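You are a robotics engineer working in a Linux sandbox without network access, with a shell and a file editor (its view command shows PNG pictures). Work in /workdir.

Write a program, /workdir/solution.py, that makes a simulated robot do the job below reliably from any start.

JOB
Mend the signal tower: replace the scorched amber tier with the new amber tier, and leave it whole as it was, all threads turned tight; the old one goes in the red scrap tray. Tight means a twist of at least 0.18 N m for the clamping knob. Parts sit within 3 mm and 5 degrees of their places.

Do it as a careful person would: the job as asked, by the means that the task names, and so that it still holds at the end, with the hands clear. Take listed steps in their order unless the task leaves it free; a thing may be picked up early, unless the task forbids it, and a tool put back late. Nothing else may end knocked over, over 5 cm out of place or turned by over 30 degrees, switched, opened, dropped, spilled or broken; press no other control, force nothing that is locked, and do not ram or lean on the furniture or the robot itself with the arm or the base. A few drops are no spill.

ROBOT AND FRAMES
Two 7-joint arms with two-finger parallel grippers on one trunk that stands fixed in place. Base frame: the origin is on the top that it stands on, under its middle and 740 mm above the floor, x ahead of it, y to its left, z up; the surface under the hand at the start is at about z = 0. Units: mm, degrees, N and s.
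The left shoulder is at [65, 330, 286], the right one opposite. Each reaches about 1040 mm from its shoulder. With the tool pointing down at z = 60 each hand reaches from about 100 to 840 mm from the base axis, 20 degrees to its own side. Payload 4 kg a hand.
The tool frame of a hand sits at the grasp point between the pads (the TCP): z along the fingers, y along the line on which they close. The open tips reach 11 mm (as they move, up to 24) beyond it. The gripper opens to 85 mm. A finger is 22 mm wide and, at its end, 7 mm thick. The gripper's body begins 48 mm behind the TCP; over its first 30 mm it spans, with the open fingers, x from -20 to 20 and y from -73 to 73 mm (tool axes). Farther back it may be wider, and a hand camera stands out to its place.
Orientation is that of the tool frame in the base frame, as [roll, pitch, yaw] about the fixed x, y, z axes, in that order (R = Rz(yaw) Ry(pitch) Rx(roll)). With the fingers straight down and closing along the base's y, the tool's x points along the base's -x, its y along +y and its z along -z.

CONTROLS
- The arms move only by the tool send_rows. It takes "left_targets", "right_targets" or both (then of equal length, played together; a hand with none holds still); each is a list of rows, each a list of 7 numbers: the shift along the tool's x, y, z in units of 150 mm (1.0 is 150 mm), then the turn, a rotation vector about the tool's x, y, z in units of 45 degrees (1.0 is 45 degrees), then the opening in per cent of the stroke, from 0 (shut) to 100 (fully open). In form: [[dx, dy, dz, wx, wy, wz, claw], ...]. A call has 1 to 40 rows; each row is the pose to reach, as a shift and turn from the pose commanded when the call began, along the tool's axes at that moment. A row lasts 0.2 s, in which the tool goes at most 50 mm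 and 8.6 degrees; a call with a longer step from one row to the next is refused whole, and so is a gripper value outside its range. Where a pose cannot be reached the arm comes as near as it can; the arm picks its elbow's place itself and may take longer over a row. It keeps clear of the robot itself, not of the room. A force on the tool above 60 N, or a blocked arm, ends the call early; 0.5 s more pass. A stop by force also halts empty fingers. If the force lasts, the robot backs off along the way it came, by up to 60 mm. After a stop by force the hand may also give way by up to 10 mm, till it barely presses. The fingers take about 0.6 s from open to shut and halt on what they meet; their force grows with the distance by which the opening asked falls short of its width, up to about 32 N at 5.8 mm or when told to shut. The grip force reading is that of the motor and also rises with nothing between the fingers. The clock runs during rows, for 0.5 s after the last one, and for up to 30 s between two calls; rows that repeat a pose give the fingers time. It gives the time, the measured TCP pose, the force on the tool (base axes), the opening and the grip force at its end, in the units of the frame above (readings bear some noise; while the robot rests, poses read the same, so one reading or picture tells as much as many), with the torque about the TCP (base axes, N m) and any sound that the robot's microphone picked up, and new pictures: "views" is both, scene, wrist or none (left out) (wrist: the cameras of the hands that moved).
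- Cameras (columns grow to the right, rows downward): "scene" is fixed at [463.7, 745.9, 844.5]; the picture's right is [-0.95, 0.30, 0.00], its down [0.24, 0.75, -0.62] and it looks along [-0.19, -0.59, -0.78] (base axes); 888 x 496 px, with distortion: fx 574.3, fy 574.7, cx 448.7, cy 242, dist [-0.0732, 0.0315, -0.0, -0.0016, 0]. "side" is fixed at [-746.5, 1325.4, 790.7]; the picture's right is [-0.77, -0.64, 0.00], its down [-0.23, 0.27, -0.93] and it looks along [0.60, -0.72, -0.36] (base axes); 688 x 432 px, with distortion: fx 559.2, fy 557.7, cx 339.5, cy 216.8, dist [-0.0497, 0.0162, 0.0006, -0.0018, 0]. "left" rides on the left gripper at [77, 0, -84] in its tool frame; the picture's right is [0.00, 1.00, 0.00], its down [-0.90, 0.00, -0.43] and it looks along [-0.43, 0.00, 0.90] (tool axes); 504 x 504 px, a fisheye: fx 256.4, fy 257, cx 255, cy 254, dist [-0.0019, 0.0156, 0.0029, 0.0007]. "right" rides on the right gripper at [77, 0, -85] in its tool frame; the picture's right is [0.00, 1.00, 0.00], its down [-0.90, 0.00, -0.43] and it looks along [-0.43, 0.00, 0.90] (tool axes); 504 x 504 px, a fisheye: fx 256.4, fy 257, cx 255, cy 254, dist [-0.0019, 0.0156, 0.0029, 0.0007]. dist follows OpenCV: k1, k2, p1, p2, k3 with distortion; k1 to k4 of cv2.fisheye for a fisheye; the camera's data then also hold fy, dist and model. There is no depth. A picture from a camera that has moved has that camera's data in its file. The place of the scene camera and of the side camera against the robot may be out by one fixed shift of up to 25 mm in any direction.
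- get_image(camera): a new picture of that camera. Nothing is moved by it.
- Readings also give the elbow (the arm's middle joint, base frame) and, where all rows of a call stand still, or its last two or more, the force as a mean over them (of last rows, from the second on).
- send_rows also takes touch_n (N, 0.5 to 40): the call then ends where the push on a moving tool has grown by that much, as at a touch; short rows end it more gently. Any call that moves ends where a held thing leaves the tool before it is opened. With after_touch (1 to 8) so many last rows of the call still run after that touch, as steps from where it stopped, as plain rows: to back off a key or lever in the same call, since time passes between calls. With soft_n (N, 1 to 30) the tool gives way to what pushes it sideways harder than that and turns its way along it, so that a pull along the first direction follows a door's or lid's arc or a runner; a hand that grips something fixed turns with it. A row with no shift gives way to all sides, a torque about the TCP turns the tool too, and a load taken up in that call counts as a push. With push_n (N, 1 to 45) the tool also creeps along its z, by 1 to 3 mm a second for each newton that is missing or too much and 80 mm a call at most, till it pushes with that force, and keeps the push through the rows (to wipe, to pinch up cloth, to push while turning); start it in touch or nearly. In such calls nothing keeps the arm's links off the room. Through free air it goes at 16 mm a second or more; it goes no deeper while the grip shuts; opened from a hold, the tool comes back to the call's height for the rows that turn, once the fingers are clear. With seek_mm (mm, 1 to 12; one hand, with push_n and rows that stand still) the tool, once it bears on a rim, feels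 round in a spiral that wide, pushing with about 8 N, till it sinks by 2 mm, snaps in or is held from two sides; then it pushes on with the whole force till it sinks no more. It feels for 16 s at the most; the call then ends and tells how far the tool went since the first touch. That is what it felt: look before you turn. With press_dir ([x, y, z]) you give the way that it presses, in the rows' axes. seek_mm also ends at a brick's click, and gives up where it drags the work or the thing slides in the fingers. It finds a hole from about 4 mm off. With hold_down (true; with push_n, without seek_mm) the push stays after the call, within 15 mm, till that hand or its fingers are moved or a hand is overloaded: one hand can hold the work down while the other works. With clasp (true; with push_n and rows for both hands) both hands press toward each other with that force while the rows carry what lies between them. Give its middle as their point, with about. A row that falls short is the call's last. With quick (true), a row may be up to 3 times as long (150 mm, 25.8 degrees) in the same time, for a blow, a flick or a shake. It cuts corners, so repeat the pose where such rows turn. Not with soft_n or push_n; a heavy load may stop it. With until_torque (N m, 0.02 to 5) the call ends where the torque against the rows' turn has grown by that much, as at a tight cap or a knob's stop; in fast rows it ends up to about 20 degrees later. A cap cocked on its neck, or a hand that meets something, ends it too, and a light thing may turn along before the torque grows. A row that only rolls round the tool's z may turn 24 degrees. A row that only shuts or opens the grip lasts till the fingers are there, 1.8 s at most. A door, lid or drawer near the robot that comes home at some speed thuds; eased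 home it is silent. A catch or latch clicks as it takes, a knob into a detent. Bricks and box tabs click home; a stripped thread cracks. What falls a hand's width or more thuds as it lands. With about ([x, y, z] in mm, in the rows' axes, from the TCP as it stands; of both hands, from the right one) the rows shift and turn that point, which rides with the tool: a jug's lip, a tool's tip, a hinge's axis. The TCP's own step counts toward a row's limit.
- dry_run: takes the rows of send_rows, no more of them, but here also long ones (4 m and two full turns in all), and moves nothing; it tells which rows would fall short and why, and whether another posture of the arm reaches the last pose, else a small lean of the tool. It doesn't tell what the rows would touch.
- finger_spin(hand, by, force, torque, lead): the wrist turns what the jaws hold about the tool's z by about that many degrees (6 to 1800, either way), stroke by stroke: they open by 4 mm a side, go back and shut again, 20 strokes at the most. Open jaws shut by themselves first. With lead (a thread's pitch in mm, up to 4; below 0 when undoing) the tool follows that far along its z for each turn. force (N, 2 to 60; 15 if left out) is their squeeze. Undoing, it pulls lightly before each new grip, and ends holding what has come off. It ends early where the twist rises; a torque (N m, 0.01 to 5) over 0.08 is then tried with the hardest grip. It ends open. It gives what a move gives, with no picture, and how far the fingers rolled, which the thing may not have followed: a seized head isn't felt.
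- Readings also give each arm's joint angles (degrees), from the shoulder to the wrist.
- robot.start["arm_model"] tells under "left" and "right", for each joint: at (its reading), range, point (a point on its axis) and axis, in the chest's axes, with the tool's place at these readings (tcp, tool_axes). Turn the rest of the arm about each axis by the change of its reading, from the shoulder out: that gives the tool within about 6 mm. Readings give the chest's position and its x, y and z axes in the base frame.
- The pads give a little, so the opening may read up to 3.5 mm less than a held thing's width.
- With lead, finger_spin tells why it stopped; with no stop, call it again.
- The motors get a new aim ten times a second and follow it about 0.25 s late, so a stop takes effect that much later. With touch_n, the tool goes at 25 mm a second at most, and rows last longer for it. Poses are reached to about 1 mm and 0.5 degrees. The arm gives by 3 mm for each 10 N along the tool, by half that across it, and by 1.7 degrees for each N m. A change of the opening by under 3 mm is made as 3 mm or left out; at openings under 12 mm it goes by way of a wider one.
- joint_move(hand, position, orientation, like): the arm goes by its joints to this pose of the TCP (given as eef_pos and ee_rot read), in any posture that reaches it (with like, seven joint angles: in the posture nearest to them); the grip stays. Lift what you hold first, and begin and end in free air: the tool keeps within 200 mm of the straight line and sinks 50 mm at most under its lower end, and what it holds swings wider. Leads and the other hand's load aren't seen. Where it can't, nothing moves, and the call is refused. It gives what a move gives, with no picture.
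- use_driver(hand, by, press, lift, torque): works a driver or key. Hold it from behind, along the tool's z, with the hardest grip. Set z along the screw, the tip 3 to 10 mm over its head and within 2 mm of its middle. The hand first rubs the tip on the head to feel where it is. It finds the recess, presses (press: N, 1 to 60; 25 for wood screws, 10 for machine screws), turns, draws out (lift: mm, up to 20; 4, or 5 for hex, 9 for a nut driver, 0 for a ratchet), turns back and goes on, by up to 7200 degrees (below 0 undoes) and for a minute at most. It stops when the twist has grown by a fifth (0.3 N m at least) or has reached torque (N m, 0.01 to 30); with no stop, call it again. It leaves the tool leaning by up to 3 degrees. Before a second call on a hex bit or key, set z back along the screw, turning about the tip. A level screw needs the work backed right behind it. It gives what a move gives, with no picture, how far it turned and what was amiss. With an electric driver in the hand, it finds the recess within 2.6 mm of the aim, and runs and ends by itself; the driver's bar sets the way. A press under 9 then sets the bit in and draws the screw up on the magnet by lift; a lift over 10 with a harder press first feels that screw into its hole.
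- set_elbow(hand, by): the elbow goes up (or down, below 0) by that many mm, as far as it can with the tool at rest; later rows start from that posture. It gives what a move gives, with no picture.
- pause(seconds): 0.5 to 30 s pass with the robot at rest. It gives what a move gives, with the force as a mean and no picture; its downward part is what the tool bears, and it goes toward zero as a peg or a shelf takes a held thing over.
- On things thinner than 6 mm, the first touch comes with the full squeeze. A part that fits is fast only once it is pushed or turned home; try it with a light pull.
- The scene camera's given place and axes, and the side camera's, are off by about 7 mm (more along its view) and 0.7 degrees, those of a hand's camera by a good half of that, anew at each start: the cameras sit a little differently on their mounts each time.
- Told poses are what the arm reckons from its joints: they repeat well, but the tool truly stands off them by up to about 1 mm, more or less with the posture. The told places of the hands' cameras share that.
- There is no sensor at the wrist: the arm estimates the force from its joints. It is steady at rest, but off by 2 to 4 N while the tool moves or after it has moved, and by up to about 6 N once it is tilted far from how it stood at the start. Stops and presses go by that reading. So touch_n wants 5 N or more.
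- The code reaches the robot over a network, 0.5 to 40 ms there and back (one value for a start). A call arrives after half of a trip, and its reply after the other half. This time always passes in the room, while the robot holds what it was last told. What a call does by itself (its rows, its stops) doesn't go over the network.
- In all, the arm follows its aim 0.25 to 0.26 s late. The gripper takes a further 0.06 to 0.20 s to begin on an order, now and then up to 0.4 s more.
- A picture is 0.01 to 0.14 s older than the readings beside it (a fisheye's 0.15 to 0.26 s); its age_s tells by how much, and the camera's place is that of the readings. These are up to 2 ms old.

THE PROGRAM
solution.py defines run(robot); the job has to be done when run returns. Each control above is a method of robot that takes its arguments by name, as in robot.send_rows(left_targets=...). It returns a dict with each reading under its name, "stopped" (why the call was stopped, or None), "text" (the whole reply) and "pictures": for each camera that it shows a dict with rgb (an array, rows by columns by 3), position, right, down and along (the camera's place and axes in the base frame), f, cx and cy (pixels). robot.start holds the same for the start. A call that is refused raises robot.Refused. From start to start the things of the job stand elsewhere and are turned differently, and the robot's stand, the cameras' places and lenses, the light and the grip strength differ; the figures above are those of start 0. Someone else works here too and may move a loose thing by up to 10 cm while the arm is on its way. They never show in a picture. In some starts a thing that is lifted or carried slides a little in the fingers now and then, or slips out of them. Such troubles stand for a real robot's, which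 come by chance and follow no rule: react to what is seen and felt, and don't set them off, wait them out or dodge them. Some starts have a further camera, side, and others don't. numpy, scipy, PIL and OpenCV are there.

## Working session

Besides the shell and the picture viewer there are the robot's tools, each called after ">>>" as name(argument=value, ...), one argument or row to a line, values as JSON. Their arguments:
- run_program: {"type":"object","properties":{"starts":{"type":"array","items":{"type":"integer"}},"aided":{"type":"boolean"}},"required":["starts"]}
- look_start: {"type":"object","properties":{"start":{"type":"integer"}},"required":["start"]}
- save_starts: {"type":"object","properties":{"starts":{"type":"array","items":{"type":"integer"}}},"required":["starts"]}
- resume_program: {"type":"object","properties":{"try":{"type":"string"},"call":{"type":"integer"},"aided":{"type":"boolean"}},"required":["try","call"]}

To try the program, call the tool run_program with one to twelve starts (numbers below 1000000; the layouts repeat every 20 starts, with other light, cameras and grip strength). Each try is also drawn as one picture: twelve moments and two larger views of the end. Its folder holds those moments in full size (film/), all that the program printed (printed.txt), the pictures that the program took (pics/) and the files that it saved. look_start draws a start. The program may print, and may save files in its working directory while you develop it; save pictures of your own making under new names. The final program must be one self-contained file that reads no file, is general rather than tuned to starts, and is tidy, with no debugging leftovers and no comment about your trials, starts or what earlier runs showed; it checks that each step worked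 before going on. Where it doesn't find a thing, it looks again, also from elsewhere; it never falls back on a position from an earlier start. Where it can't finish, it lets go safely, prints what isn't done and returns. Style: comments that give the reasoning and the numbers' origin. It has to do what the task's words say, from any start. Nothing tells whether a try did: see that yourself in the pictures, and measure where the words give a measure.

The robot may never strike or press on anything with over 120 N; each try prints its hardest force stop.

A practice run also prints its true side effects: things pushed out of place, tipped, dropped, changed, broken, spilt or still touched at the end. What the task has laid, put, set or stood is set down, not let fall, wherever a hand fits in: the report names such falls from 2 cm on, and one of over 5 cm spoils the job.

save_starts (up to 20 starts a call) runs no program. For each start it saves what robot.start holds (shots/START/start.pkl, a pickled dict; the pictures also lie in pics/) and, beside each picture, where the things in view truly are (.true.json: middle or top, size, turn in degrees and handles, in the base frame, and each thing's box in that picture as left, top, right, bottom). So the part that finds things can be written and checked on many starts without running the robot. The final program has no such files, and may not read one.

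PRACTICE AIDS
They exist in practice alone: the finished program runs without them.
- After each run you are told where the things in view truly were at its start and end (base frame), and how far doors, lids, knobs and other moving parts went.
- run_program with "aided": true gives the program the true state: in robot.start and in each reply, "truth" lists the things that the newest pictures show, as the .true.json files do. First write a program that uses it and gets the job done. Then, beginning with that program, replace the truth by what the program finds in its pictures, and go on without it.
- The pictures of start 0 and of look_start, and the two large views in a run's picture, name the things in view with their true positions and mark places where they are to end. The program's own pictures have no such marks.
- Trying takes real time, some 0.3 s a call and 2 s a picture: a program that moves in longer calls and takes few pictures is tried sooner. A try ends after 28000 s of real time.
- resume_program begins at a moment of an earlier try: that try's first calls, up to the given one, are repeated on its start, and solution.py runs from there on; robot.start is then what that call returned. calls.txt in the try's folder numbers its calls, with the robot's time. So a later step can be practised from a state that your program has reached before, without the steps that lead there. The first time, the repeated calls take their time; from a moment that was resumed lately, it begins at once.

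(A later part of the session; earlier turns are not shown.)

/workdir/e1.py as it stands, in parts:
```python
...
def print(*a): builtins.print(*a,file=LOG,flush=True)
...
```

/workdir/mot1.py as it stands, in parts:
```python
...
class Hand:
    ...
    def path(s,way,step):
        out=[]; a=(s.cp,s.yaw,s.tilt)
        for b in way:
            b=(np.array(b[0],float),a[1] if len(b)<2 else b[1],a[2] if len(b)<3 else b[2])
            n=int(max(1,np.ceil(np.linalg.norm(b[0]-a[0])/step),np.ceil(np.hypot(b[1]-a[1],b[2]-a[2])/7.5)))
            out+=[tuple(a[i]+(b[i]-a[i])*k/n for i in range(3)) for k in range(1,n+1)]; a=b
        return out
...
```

View /workdir/v/b.png

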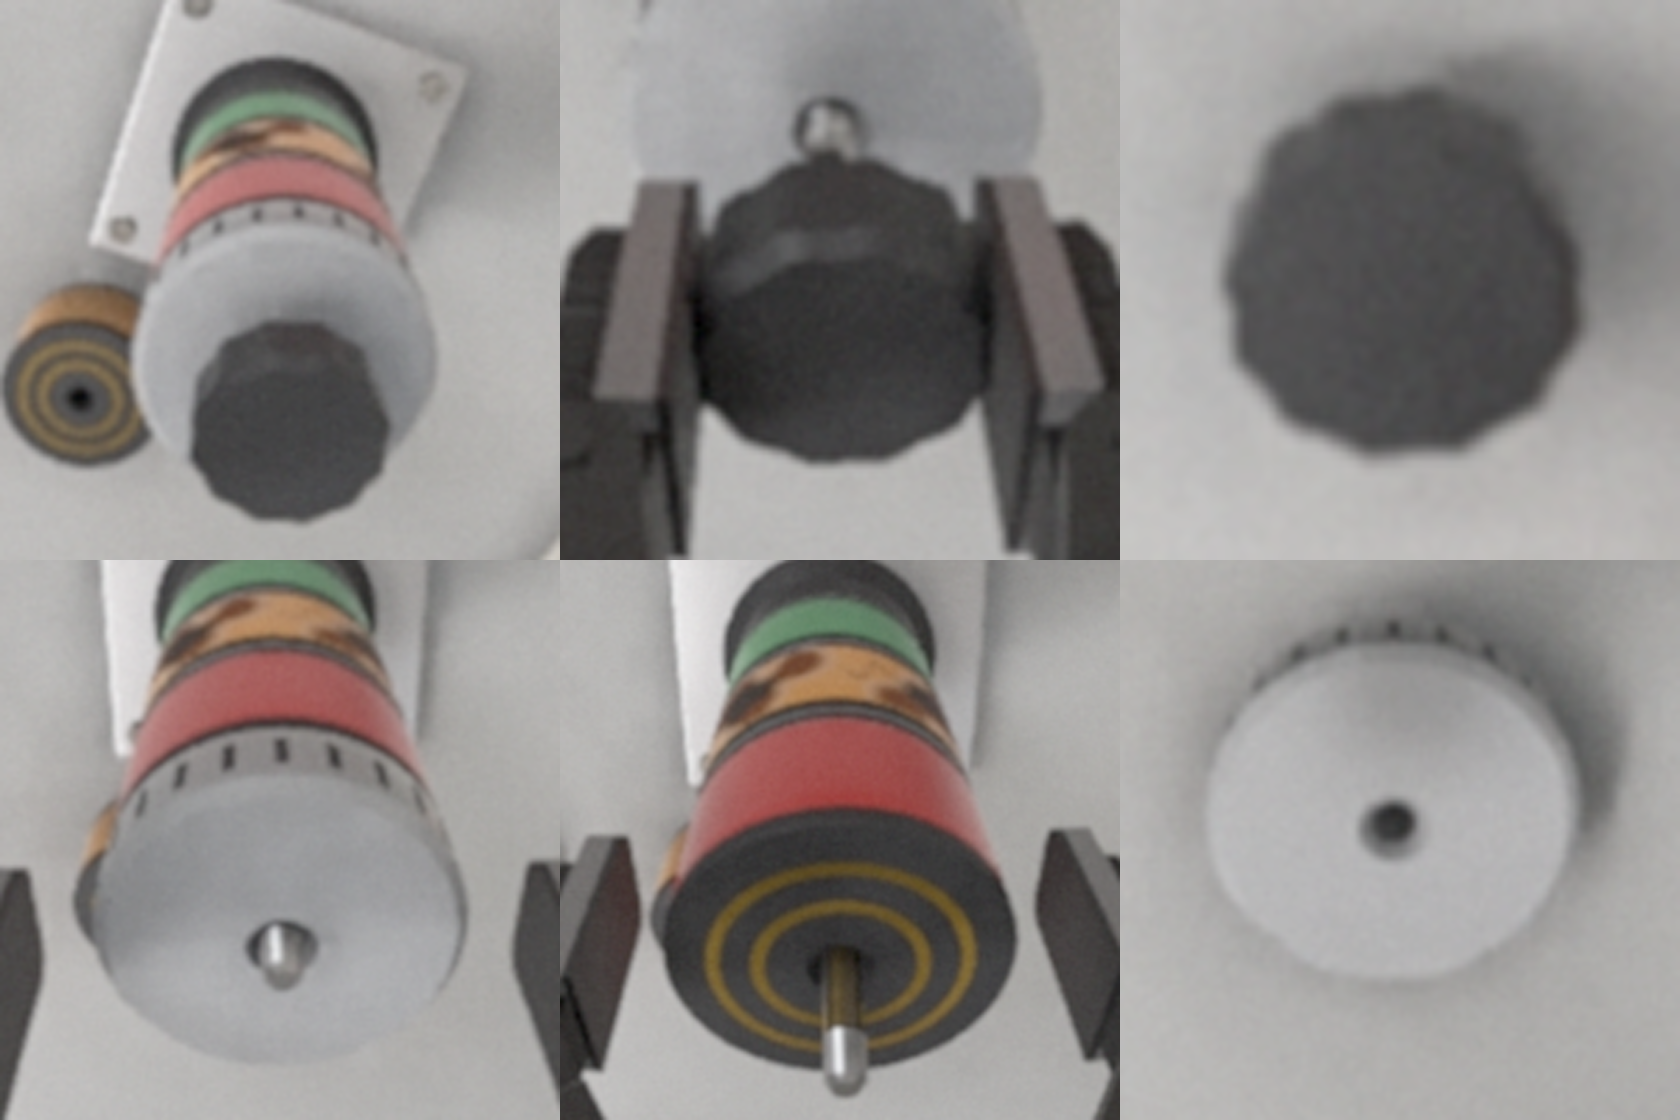

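```bash
cd /workdir && ls && cat mot1.py && cat e1.py
```

```text
e1.py
lib0.py
mont.py
mot1.py
pics
runs
shots
solution.py
start0
v
import numpy as np, cv2, pickle
from scipy.spatial.transform import Rotation
UP=np.array([0,0,1.])
def attitude(yaw,tilt=0.):
    return Rotation.from_euler('ZY',[yaw,tilt],degrees=True).as_matrix()@np.diag([-1.,1,-1])
SH=np.array([60.,330,286])
def posture(p,yaw,tilt):
    R=attitude(yaw,tilt); W=np.array(p)-309.5*R[:,2]; d=W-SH; L=np.linalg.norm(d)
    if not 262<L<715: return None
    u=d/L; v=UP-u*u[2]; v/=np.linalg.norm(v)
    a=(421**2-314**2+L*L)/(2*L); E=SH+a*u+np.sqrt(421**2-a*a)*v
    f=(W-E)/314; j6=np.degrees(np.arccos(f@R[:,2]))
    ax=np.cross(f,R[:,2]); ax/=np.linalg.norm(ax)
    j7=np.degrees(np.arctan2(-ax@R[:,0],-ax@R[:,1]))
    return L,j6,j7
class Hand:
    def __init__(s,robot,side):
        s.robot=robot; s.side=side; s.r=robot.start; s.open=85.; s.yaw=0.; s.tilt=0.; s.sync(); s.n=0
    def sync(s): s.cp,s.cR=s.p,s.R
    @property
    def p(s): return np.array(s.r[s.side+'_eef_pos'])
    @property
    def R(s): return Rotation.from_euler('xyz',s.r[s.side+'_ee_rot'],degrees=True).as_matrix()
    @property
    def w(s): return s.r[s.side+'_gripper_width']
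    def show(s,tag=''):
        r=s.r;h=s.side
        print(f"{tag} t={r['time']} p={r[h+'_eef_pos']} e={np.round(s.p-s.cp,1)} er={np.round(Rotation.from_matrix(s.R@s.cR.T).as_rotvec(degrees=True),1)} F={r[h+'_contact_force']} T={r[h+'_torque']} w={s.w} j={np.round(r[h+'_joint angles']).astype(int)} {(r['stopped'] or '')[:90]}")
    def rows(s,poses):
        return [[*map(float,s.cR.T@(p-s.cp)/150),*map(float,Rotation.from_matrix(s.cR.T@attitude(y,t)).as_rotvec(degrees=True)/45),100*s.open/85] for p,y,t in poses]
    def path(s,way,step):
        out=[]; a=(s.cp,s.yaw,s.tilt)
        for b in way:
            b=(np.array(b[0],float),a[1] if len(b)<2 else b[1],a[2] if len(b)<3 else b[2])
            n=int(max(1,np.ceil(np.linalg.norm(b[0]-a[0])/step),np.ceil(np.hypot(b[1]-a[1],b[2]-a[2])/7.5)))
            out+=[tuple(a[i]+(b[i]-a[i])*k/n for i in range(3)) for k in range(1,n+1)]; a=b
        return out
    def go(s,*way,step=40,opening=None,**kw):
        if opening is not None: s.open=opening
        P=s.path(way,step)
        while P:
            c,P=P[:22],P[22:]
            s.r=s.robot.send_rows(**{s.side+'_targets':s.rows(c)},**kw)
            if s.r['stopped']:
                s.show('STOP'); u=c[-1][0]-s.cp; s.cp=s.cp+u*((s.p-s.cp)@u)/(u@u); return False
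            s.cp,s.yaw,s.tilt=c[-1]; s.cR=attitude(s.yaw,s.tilt)
        if np.linalg.norm(s.p-s.cp)>4: s.show('SHORT'); raise RuntimeError('short')
        return True
    def grip(s,opening):
        s.open=opening; s.r=s.robot.send_rows(**{s.side+'_targets':[[0,0,0,0,0,0,100*opening/85]]})
    def pic(s,name,cam=None):
        cam=cam or s.side
        r=s.robot.get_image(camera=cam); s.n+=1
        pickle.dump((r['pictures'][cam],r.get('truth'),s.p,s.R,s.w),open(f'{s.n:02d}_{name}.pkl','wb'))
        for t in r.get('truth') or []: TR[t['name']]=t
        return r
TR={}
def P(n): return np.array(TR[n].get('centre',TR[n].get('top')))
def T(*ns):
    for n in ns: print('   TRUE',n,TR[n].get('centre',TR[n].get('top')),TR[n]['yaw'],TR[n].get('tilt'))
def spheres(op):
    y=op/2
    S=[(0,sy*(y+5),z,12) for sy in(-1,1) for z in(8,-8)]+[(0,sy*(y+12),-28,15) for sy in(-1,1)]+[(0,yy,-65,21) for yy in(-53,-26,0,26,53)]
    S+=[(0,0,z,46) for z in(-115,-150,-190,-230,-270,-310)]+[(85,0,-100,28),(65,25,-165,28),(65,-25,-165,28)]
    return np.array(S,float)
def clearance(p,yaw,tilt,op,skip):
    S=spheres(op); C=p+S[:,:3]@attitude(yaw,tilt).T; best=1e9
    obs=[(P('green tier')[:2],40,190),(P('green tier')[:2],68,8)]+[(P(n)[:2],30,P(n)[2]+18) for n in('amber tier','red tier','buzzer','clamping knob') if n!=skip]
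    for c,r,h in obs:
        d=np.hypot(np.maximum(np.linalg.norm(C[:,:2]-c,axis=1)-r,0),np.maximum(C[:,2]-h,0))-S[:,3]; best=min(best,d.min())
    q=np.maximum(np.abs(C-[*P('red scrap tray')[:2],0])-[75,65,30],0); best=min(best,(np.linalg.norm(q,axis=1)-S[:,3]).min())
    front=P('tower leaflet')[0]-125 if 'tower leaflet' in TR else 470
    best=min(best,((front+0.5*C[:,2]-C[:,0])*0.89-S[:,3]).min())
    return best
def choose(h,p,tilt,skip,op=75):
    c=[]
    az=np.degrees(np.arctan2(p[1]-330,p[0]-60))
    for yaw in np.arange(-450,90,10):
        if not az-345<yaw<az-5: continue
        ps=[posture(p+[0,0,dz],yaw,tilt) for dz in(0,100,200)]
        if any(q is None or q[1]>105 for q in ps): continue
        c.append((min(clearance(p,yaw,tilt,op,skip),20)-abs(yaw+90)/30,yaw))
    for sc,yaw in sorted(c)[::-1]:
        P_=h.path([(np.r_[h.cp[:2],HI],),(np.r_[p[:2],HI],yaw,tilt),(p,)],40)
        P_=P_[::-1][::2][::-1]
        r=h.robot.dry_run(left_targets=h.rows(P_))
        print('choose',skip,p,round(sc,1),yaw,r['text'][:30])
        if 'every row' in r['text']: return yaw
    raise RuntimeError('no way')
HI=235
import builtins
LOG=open('log.txt','w')
def print(*a): builtins.print(*a,file=LOG,flush=True)
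def reset(h,p,yaw):
    d=p+[0,0,309.5]-SH; L=np.linalg.norm(d); az=np.degrees(np.arctan2(d[1],d[0]))
    j4=np.degrees(np.arccos((L*L-421**2-314**2)/(2*421*314)))
    j2=np.degrees(np.arccos(d[2]/L)-np.arccos((421**2+L*L-314**2)/(2*421*L)))
    like=[-az,j2,0,j4,0,180-j2-j4,-180-(yaw-az)]; print(np.round(like))
    h.r=h.robot.joint_move(hand='left',position=list(map(float,p)),orientation=[180.,0.,float(yaw+180)],like=list(map(float,like)))
    h.cp,h.yaw,h.tilt=p,yaw,0.; h.cR=attitude(yaw,0)

def run(robot):
    for t in robot.start['truth']: TR[t['name']]=t
    h=Hand(robot,'left'); b=Hand(robot,'right')
    b.go(([420,-200,460],-30),([330,-520,450],-70)); h.r=b.r
    tw=P('green tier')[:2]; rng=np.random.default_rng(int(abs(P('amber tier')[:2]).sum()))
    def at(xy,z): return np.array([xy[0],xy[1],z],float)
    reset(h,at(tw+[0,-60],380),-90); h.show('survey'); h.pic('survey')
    for yaw in (-70,-160,-250):
        h.go((at(tw,225),yaw)); h.show('cal'); h.pic('cal')
    spots=[]
    for nm in range(3):
        c=[]
        for x in range(200,431,10):
            for y in range(-200,200,10):
                q=np.array([x,tw[1]+y])
                if np.linalg.norm(q-SH[:2])<290 or np.linalg.norm(q-P('amber tier')[:2])<95 or np.abs(q-tw).max()<100: continue
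                if any(np.linalg.norm(q-s)<90 for s in spots) or (np.abs(q-P('red scrap tray')[:2])<[125,115]).all() or x>400: continue
                c.append((np.linalg.norm(q-tw),x,y))
        spots.append(np.array([min(c)[1],tw[1]+min(c)[2]]))
    print(spots)
    h.go((at(tw,225),-200),opening=50); h.go((at(tw,187),),step=15); h.go((h.cp*2-h.p,)); h.show('knob')
    for k in range(3):
        h.r=robot.finger_spin(hand='left',by=-1800,force=25,torque=0.6,lead=-1.0); h.show('spin'); print(h.r['fingers rolled'],h.r['strokes'])
        if h.w<36: break
    h.open=0; h.sync()
    yaw=np.degrees(np.arctan2(-h.R[1,0],-h.R[0,0])); az=np.degrees(np.arctan2(tw[1]-330,tw[0]-60))
    h.yaw=yaw+360*np.round((az-180-h.r['left_joint angles'][6]-yaw)/360)
    def held(n):
        h.pic('held_'+n.split()[0]); d=P(n)-h.p; print('   held',n,np.round(d,1),TR[n]['tilt'],h.w); return h.w>25 and np.linalg.norm(d)<40
    def put(n,xy,tilt,floor=0):
        dz=h.p[2]-TR[n]['foot_top_z'][0]
        yaw=choose(h,at(xy,dz),tilt,n)
        h.go((at(xy,HI),yaw,tilt)); h.go((at(xy,dz+floor+25),))
        if not held(n): print('LOST',n); T(n); raise RuntimeError('lost')
        h.go((at(xy,dz+floor-6),),step=5,touch_n=5); h.grip(75); h.go((at(xy,100),)); h.pic('put_'+n.split()[0]); T(n); h.go((at(xy,HI),))
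    def pick(n,z,tilt):
        for k in range(4):
            h.pic('seek'); T(n); q=P(n)
            if TR[n]['tilt']>10: raise RuntimeError('tipped')
            yaw=choose(h,at(q,z),tilt,n)
            h.go((at(h.cp,HI),),(at(q,HI),yaw,tilt),(at(q,85),),opening=75); h.pic('over_'+n.split()[0])
            if np.linalg.norm(P(n)-q)>2: print('MOVED',n,q,P(n)); continue
            h.go((at(q,z+20),),step=20); h.go((at(q,z),),step=10,touch_n=10); h.grip(0); h.show('pick '+n)
            h.go((at(q,90),),step=20)
            if held(n): return
            print('MISSED',n); T(n); h.grip(75)
    def stack(n,seat,tilt,top):
        h.go((at(h.cp,HI),),(at(tw,HI),-90,tilt))
        if not held(n): print('LOST',n); T(n); raise RuntimeError('lost')
        d=P(n)-h.p; dz=h.p[2]-TR[n]['foot_top_z'][0]
        mag=rng.uniform(0.7,3.2) if 'knob' in n else rng.uniform(1.5,6); an=rng.uniform(0,6.28)
        h.go((at(tw-d[:2]+mag*np.array([np.cos(an),np.sin(an)]),175+dz),)); held(n); off=P(n)[:2]-tw
        h.go((at(h.cp,seat+dz-6),),step=5,touch_n=8); held(n)
        print('OFFSET',n,round(mag,1),round(np.degrees(an)),off,'short',round(h.p[2]-seat-dz,1),'F',h.r['left_contact_force'],'now',P(n)-[*tw,0],TR[n]['tilt'])
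        h.go((at(h.cp,180+dz),),step=15); held(n); d=P(n)-h.p; dz=h.p[2]-TR[n]['foot_top_z'][0]
        h.go((at(tw-d[:2],175+dz),)); h.go((h.cp*2-h.p,)); held(n)
        h.go((at(h.cp,seat+dz-6),),step=5,touch_n=8); print('   short of seat',h.p[2]-seat-dz); held(n)
    h.go((at(tw,HI),),step=15)
    if not held('clamping knob'): raise RuntimeError('lost')
    h.go((at(tw,HI),-90,0)); h.show('before elbow'); h.r=robot.set_elbow(hand='left',by=200); h.show('elbow')
    put('clamping knob',spots[0],0)
    for n,z,tilt,s in(('buzzer',166.5,0,spots[1]),('red tier',135,0,spots[2]),('scorched amber tier',97,42,None)):
        h.go((at(tw,HI),-90,tilt),opening=75); h.pic('tower'); h.go((at(tw,z+15),),step=25); h.go((h.cp*2-h.p-[0,0,15],),step=10); h.pic('around'); h.grip(0); h.show('grip '+n)
        h.go((at(h.cp,HI),),step=15)
        if not held(n): print('LOST',n); T(n); raise RuntimeError('lost')
        if s is None: put(n,P('red scrap tray'),tilt,4)
        else: put(n,s,tilt)
    for n,z,tilt,seat in(('amber tier',25,42,72),('red tier',27,0,108),('buzzer',22.5,0,144)):
        pick(n,z,tilt); stack(n,seat,tilt,0); h.grip(75); h.go((at(h.cp,HI),),step=25); h.pic('stacked'); T(n)
    n='clamping knob'
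    pick(n,27,0); stack(n,160,0,0)
    for k in range(5):
        h.r=robot.finger_spin(hand='left',by=1800,force=20,torque=0.25,lead=1.0); h.show('spin'); print(h.r['fingers rolled'],h.r['strokes'])
        h.pic('spun'); T(n)
        if h.r['stopped']: break
    for tq in (0.25,0.35,0.5,0.7,1.0):
        h.r=robot.finger_spin(hand='left',by=90,force=20,torque=tq,lead=1.0); h.pic('tq')
        print('TORQUE',tq,TR[n]['yaw'],[l for l in h.r['text'].split('\n') if not l.startswith(('left','right','chest','time'))])
    h.r=robot.send_rows(left_targets=[[0,0,-k*20/150,0,0,0,70] for k in range(1,4)]); h.pic('end'); T(*[k for k in TR if 'tilt' in TR[k]][:6])
```

```bash
cd /workdir && cat lib0.py; cat mont.py; ls runs; ls runs/007_start1; cat shots/0/pics/000_left.true.json | head -c 3000; cat shots/0/pics/000_left.json
```

```text
import numpy as np, cv2, json, pickle
from scipy.spatial.transform import Rotation as Rot
def Rof(e): return Rot.from_euler('xyz', e, degrees=True).as_matrix()
def down(yaw=0, pitch=0):
    return Rot.from_euler('z',yaw,degrees=True).as_matrix() @ Rot.from_euler('y',pitch,degrees=True).as_matrix() @ np.diag([-1.,1,-1])
class Arm:
    def __init__(s, robot, hand='left'):
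        s.robot=robot; s.h=hand; s.r=robot.start; s.claw=100*s.r[hand+'_gripper_width']/85 if s.r[hand+'_gripper_width']<84 else 100
    @property
    def p(s): return np.array(s.r[s.h+'_eef_pos'])
    @property
    def R(s): return Rof(s.r[s.h+'_ee_rot'])
    @property
    def w(s): return s.r[s.h+'_gripper_width']
    def show(s,tag=''):
        r=s.r;h=s.h
        print(tag,'t',r['time'],'p',r[h+'_eef_pos'],r[h+'_ee_rot'],'F',r[h+'_contact_force'],'T',r[h+'_torque'],'w',r[h+'_gripper_width'],r[h+'_grip_force'],'stop',r['stopped'], {k:v for k,v in r.items() if not k.startswith(('left','right','chest')) and k not in('time','text','pictures','stopped','truth','arm_model')})
    def go(s,p=None,R=None,claw=None,step=40,hold=1,**kw):
        p0,R0=s.p,s.R
        p=p0 if p is None else np.array(p,float); R=R0 if R is None else R
        if claw is not None: s.claw=claw
        d=R0.T@(p-p0); w=Rot.from_matrix(R0.T@R).as_rotvec(degrees=True)
        n=int(max(1,np.ceil(np.linalg.norm(d)/step),np.ceil(np.linalg.norm(w)/8)))
        rows=[[*(d*k/n/150),*(w*k/n/45),s.claw] for k in range(1,n+1)]
        rows+= [rows[-1]]*hold
        rows=[[float(x) for x in r] for r in rows]
        s.r=s.robot.send_rows(**{s.h+'_targets':rows[:40]},**kw)
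        return s.r
    def pic(s,name,cam=None):
        cam=cam or s.h
        r=s.robot.get_image(camera=cam)
        p=r['pictures'][cam]
        pickle.dump((p,r.get('truth'),s.p,s.R),open(name+'.pkl','wb'))
        cv2.imwrite(name+'.png',p['rgb'][:,:,::-1])
        return p
def truth(r): return {t['name']:t for t in r['truth']} if isinstance(r['truth'],list) else r['truth']
def tr(a,*names):
    r=a.robot.get_image(camera='scene')
    T=truth(r)
    for n in names:
        for k,t in T.items():
            if k.startswith(n): print('   TRUE',k,t.get('centre'),t['yaw'],t.get('tilt'),t.get('foot_top_z'))
    return T
def extra(r):
    return [l for l in r['text'].split('\n') if not l.startswith(('left_','right_','chest','time'))]
def lean(az,tilt):
    # az: direction (deg) of the wrist as seen from the TCP; the camera comes over the TCP
    return down(az,tilt)
def pct(mm): return 100*mm/85
import sys, cv2, numpy as np
# usage: mont.py out cols scale files...   (file[:x0,y0,x1,y1])
out,cols,sc=sys.argv[1],int(sys.argv[2]),float(sys.argv[3])
ims=[]
for f in sys.argv[4:]:
    crop=None
    if ':' in f: f,c=f.split(':'); crop=list(map(int,c.split(',')))
    im=cv2.imread(f)
    if crop: im=im[crop[1]:crop[3],crop[0]:crop[2]]
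    ims.append(cv2.resize(im,None,fx=sc,fy=sc,interpolation=cv2.INTER_CUBIC if sc>1 else cv2.INTER_AREA))
h=max(i.shape[0] for i in ims); w=max(i.shape[1] for i in ims)
rows=(len(ims)+cols-1)//cols
M=np.zeros((rows*h,cols*w,3),np.uint8)
for k,i in enumerate(ims): M[k//cols*h:k//cols*h+i.shape[0],k%cols*w:k%cols*w+i.shape[1]]=i
cv2.imwrite(out,M)
002_start0
003_start0
004_start0
005_start0
006_start1
006_start2
006_start3
006_start4
007_start1
007_start12
007_start18
007_start2
007_start3
007_start6
008_start10016
008_start1005
008_start11017
008_start12019
008_start2007
008_start3008
008_start4009
008_start5010
008_start6011
008_start7013
008_start8014
008_start9015
01_survey.pkl
02_cal.pkl
03_cal.pkl
04_cal.pkl
05_held_clamping.pkl
06_held_clamping.pkl
07_put_clamping.pkl
08_tower.pkl
09_around.pkl
10_held_buzzer.pkl
11_held_buzzer.pkl
12_put_buzzer.pkl
13_tower.pkl
14_around.pkl
15_held_red.pkl
16_held_red.pkl
17_put_red.pkl
18_tower.pkl
19_around.pkl
20_held_scorched.pkl
21_held_scorched.pkl
22_put_scorched.pkl
23_seek.pkl
24_over_amber.pkl
25_held_amber.pkl
26_held_amber.pkl
27_held_amber.pkl
28_held_amber.pkl
29_stacked.pkl
30_seek.pkl
31_over_red.pkl
32_held_red.pkl
33_held_red.pkl
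34_held_red.pkl
35_held_red.pkl
36_stacked.pkl
37_seek.pkl
38_over_buzzer.pkl
39_held_buzzer.pkl
40_held_buzzer.pkl
41_held_buzzer.pkl
42_held_buzzer.pkl
43_stacked.pkl
44_seek.pkl
45_over_clamping.pkl
46_held_clamping.pkl
47_held_clamping.pkl
48_held_clamping.pkl
49_held_clamping.pkl
50_end.pkl
calls.txt
film
film.png
pics
printed.txt
solution.py
{"time_s": 0.0, "things": [{"name": "green tier", "centre": [365.0, 230.0, 54.0], "size": [56.0, 56.0, 36.0], "yaw": -90.0, "tilt": 0, "foot_top_z": [36.0, 72.0], "box": [222, 217, 249, 232]}, {"name": "amber tier", "centre": [216.0, 42.0, 18.0], "size": [56.0, 56.0, 36.0], "yaw": 136.0, "tilt": 0, "foot_top_z": [0.0, 36.0], "box": [131, 146, 164, 177]}, {"name": "red tier", "centre": [365.0, 230.0, 126.0], "size": [56.0, 56.0, 36.0], "yaw": -90.0, "tilt": 0, "foot_top_z": [108.0, 144.0], "box": [217, 228, 247, 248]}, {"name": "buzzer", "centre": [365.0, 230.0, 152.0], "size": [56.0, 56.0, 16.0], "yaw": -90.0, "tilt": 0, "foot_top_z": [144.0, 160.0], "box": [214, 236, 247, 268]}, {"name": "clamping knob", "centre": [365.0, 230.0, 172.0], "size": [32.0, 32.0, 25.0], "yaw": -90.0, "tilt": 0, "foot_top_z": [160.0, 185.0], "box": [219, 249, 240, 269]}, {"name": "scorched amber tier", "centre": [365.0, 230.0, 90.0], "size": [56.0, 56.0, 36.0], "yaw": -90.0, "tilt": 0, "foot_top_z": [72.0, 108.0], "box": [219, 222, 249, 241]}, {"name": "red scrap tray", "top": [365.0, 420.0, 4.0], "size": [118.0, 138.0], "yaw": -90.0}]}{"position": [185.1, 269.8, 549.1], "right": [-0.0003, 1.0, -0.0004], "down": [0.9028, 0.0005, 0.43], "along": [0.43, -0.0002, -0.9028], "f": 256.4, "cx": 255.0, "cy": 254.0, "fy": 257.0, "dist": [-0.0019, 0.0156, 0.0029, 0.0007], "model": "fisheye", "age_s": 0.244}
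```

```bash
cd /workdir && cat > ds.py <<'E'
import pickle,glob,os,numpy as np,cv2
def load(f):
    d=pickle.load(open(f,'rb')); pic,truth,p,R=d[:4]; w=d[4] if len(d)>4 else None
    T={t['name']:t for t in truth or []}
    return pic,T,p,R,w
def files(run,pat='*'): return sorted(glob.glob(f'/workdir/runs/{run}/[0-9]*_{pat}.pkl'))
RUNS=[os.path.basename(d) for d in sorted(glob.glob('/workdir/runs/00[678]*')) if glob.glob(d+'/01_survey.pkl')]
def sheet(ims,out,cols,sc=1):
    ims=[cv2.resize(i,None,fx=sc,fy=sc,interpolation=cv2.INTER_CUBIC if sc>1 else cv2.INTER_AREA) for i in ims]
    h=max(i.shape[0] for i in ims); w=max(i.shape[1] for i in ims); rows=(len(ims)+cols-1)//cols
    M=np.zeros((rows*h,cols*w,3),np.uint8)
    for k,i in enumerate(ims): M[k//cols*h:k//cols*h+i.shape[0],k%cols*w:k%cols*w+i.shape[1]]=i
    cv2.imwrite(out,M[:,:,::-1])
E
python3 -c "
from ds import *
print(RUNS)
fs=files('007_start1')
sheet([load(fs[i-1])[0]['rgb'] for i in (1,2,3,5,7,8,10,13,15,18,20,24)],'v/a.png',4,0.95)
print({k:v for k,v in load(fs[0])[0].items() if k!='rgb'})
"
```

```text
['006_start1', '006_start2', '006_start3', '006_start4', '007_start1', '007_start12', '007_start18', '007_start2', '007_start3', '007_start6', '008_start10016', '008_start1005', '008_start11017', '008_start12019', '008_start2007', '008_start3008', '008_start4009', '008_start5010', '008_start6011', '008_start7013', '008_start8014', '008_start9015']
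{'position': array([365.1, 245.9, 464.9]), 'right': array([1.0e+00, 5.4e-03, 1.0e-04]), 'down': array([ 0.0048, -0.9048,  0.4259]), 'along': array([ 0.0024, -0.4258, -0.9048]), 'f': 256.4, 'cx': 255.0, 'cy': 254.0, 'fy': 257.0, 'dist': array([-0.0019,  0.0156,  0.0029,  0.0007]), 'model': 'fisheye', 'age_s': 0.218}
```

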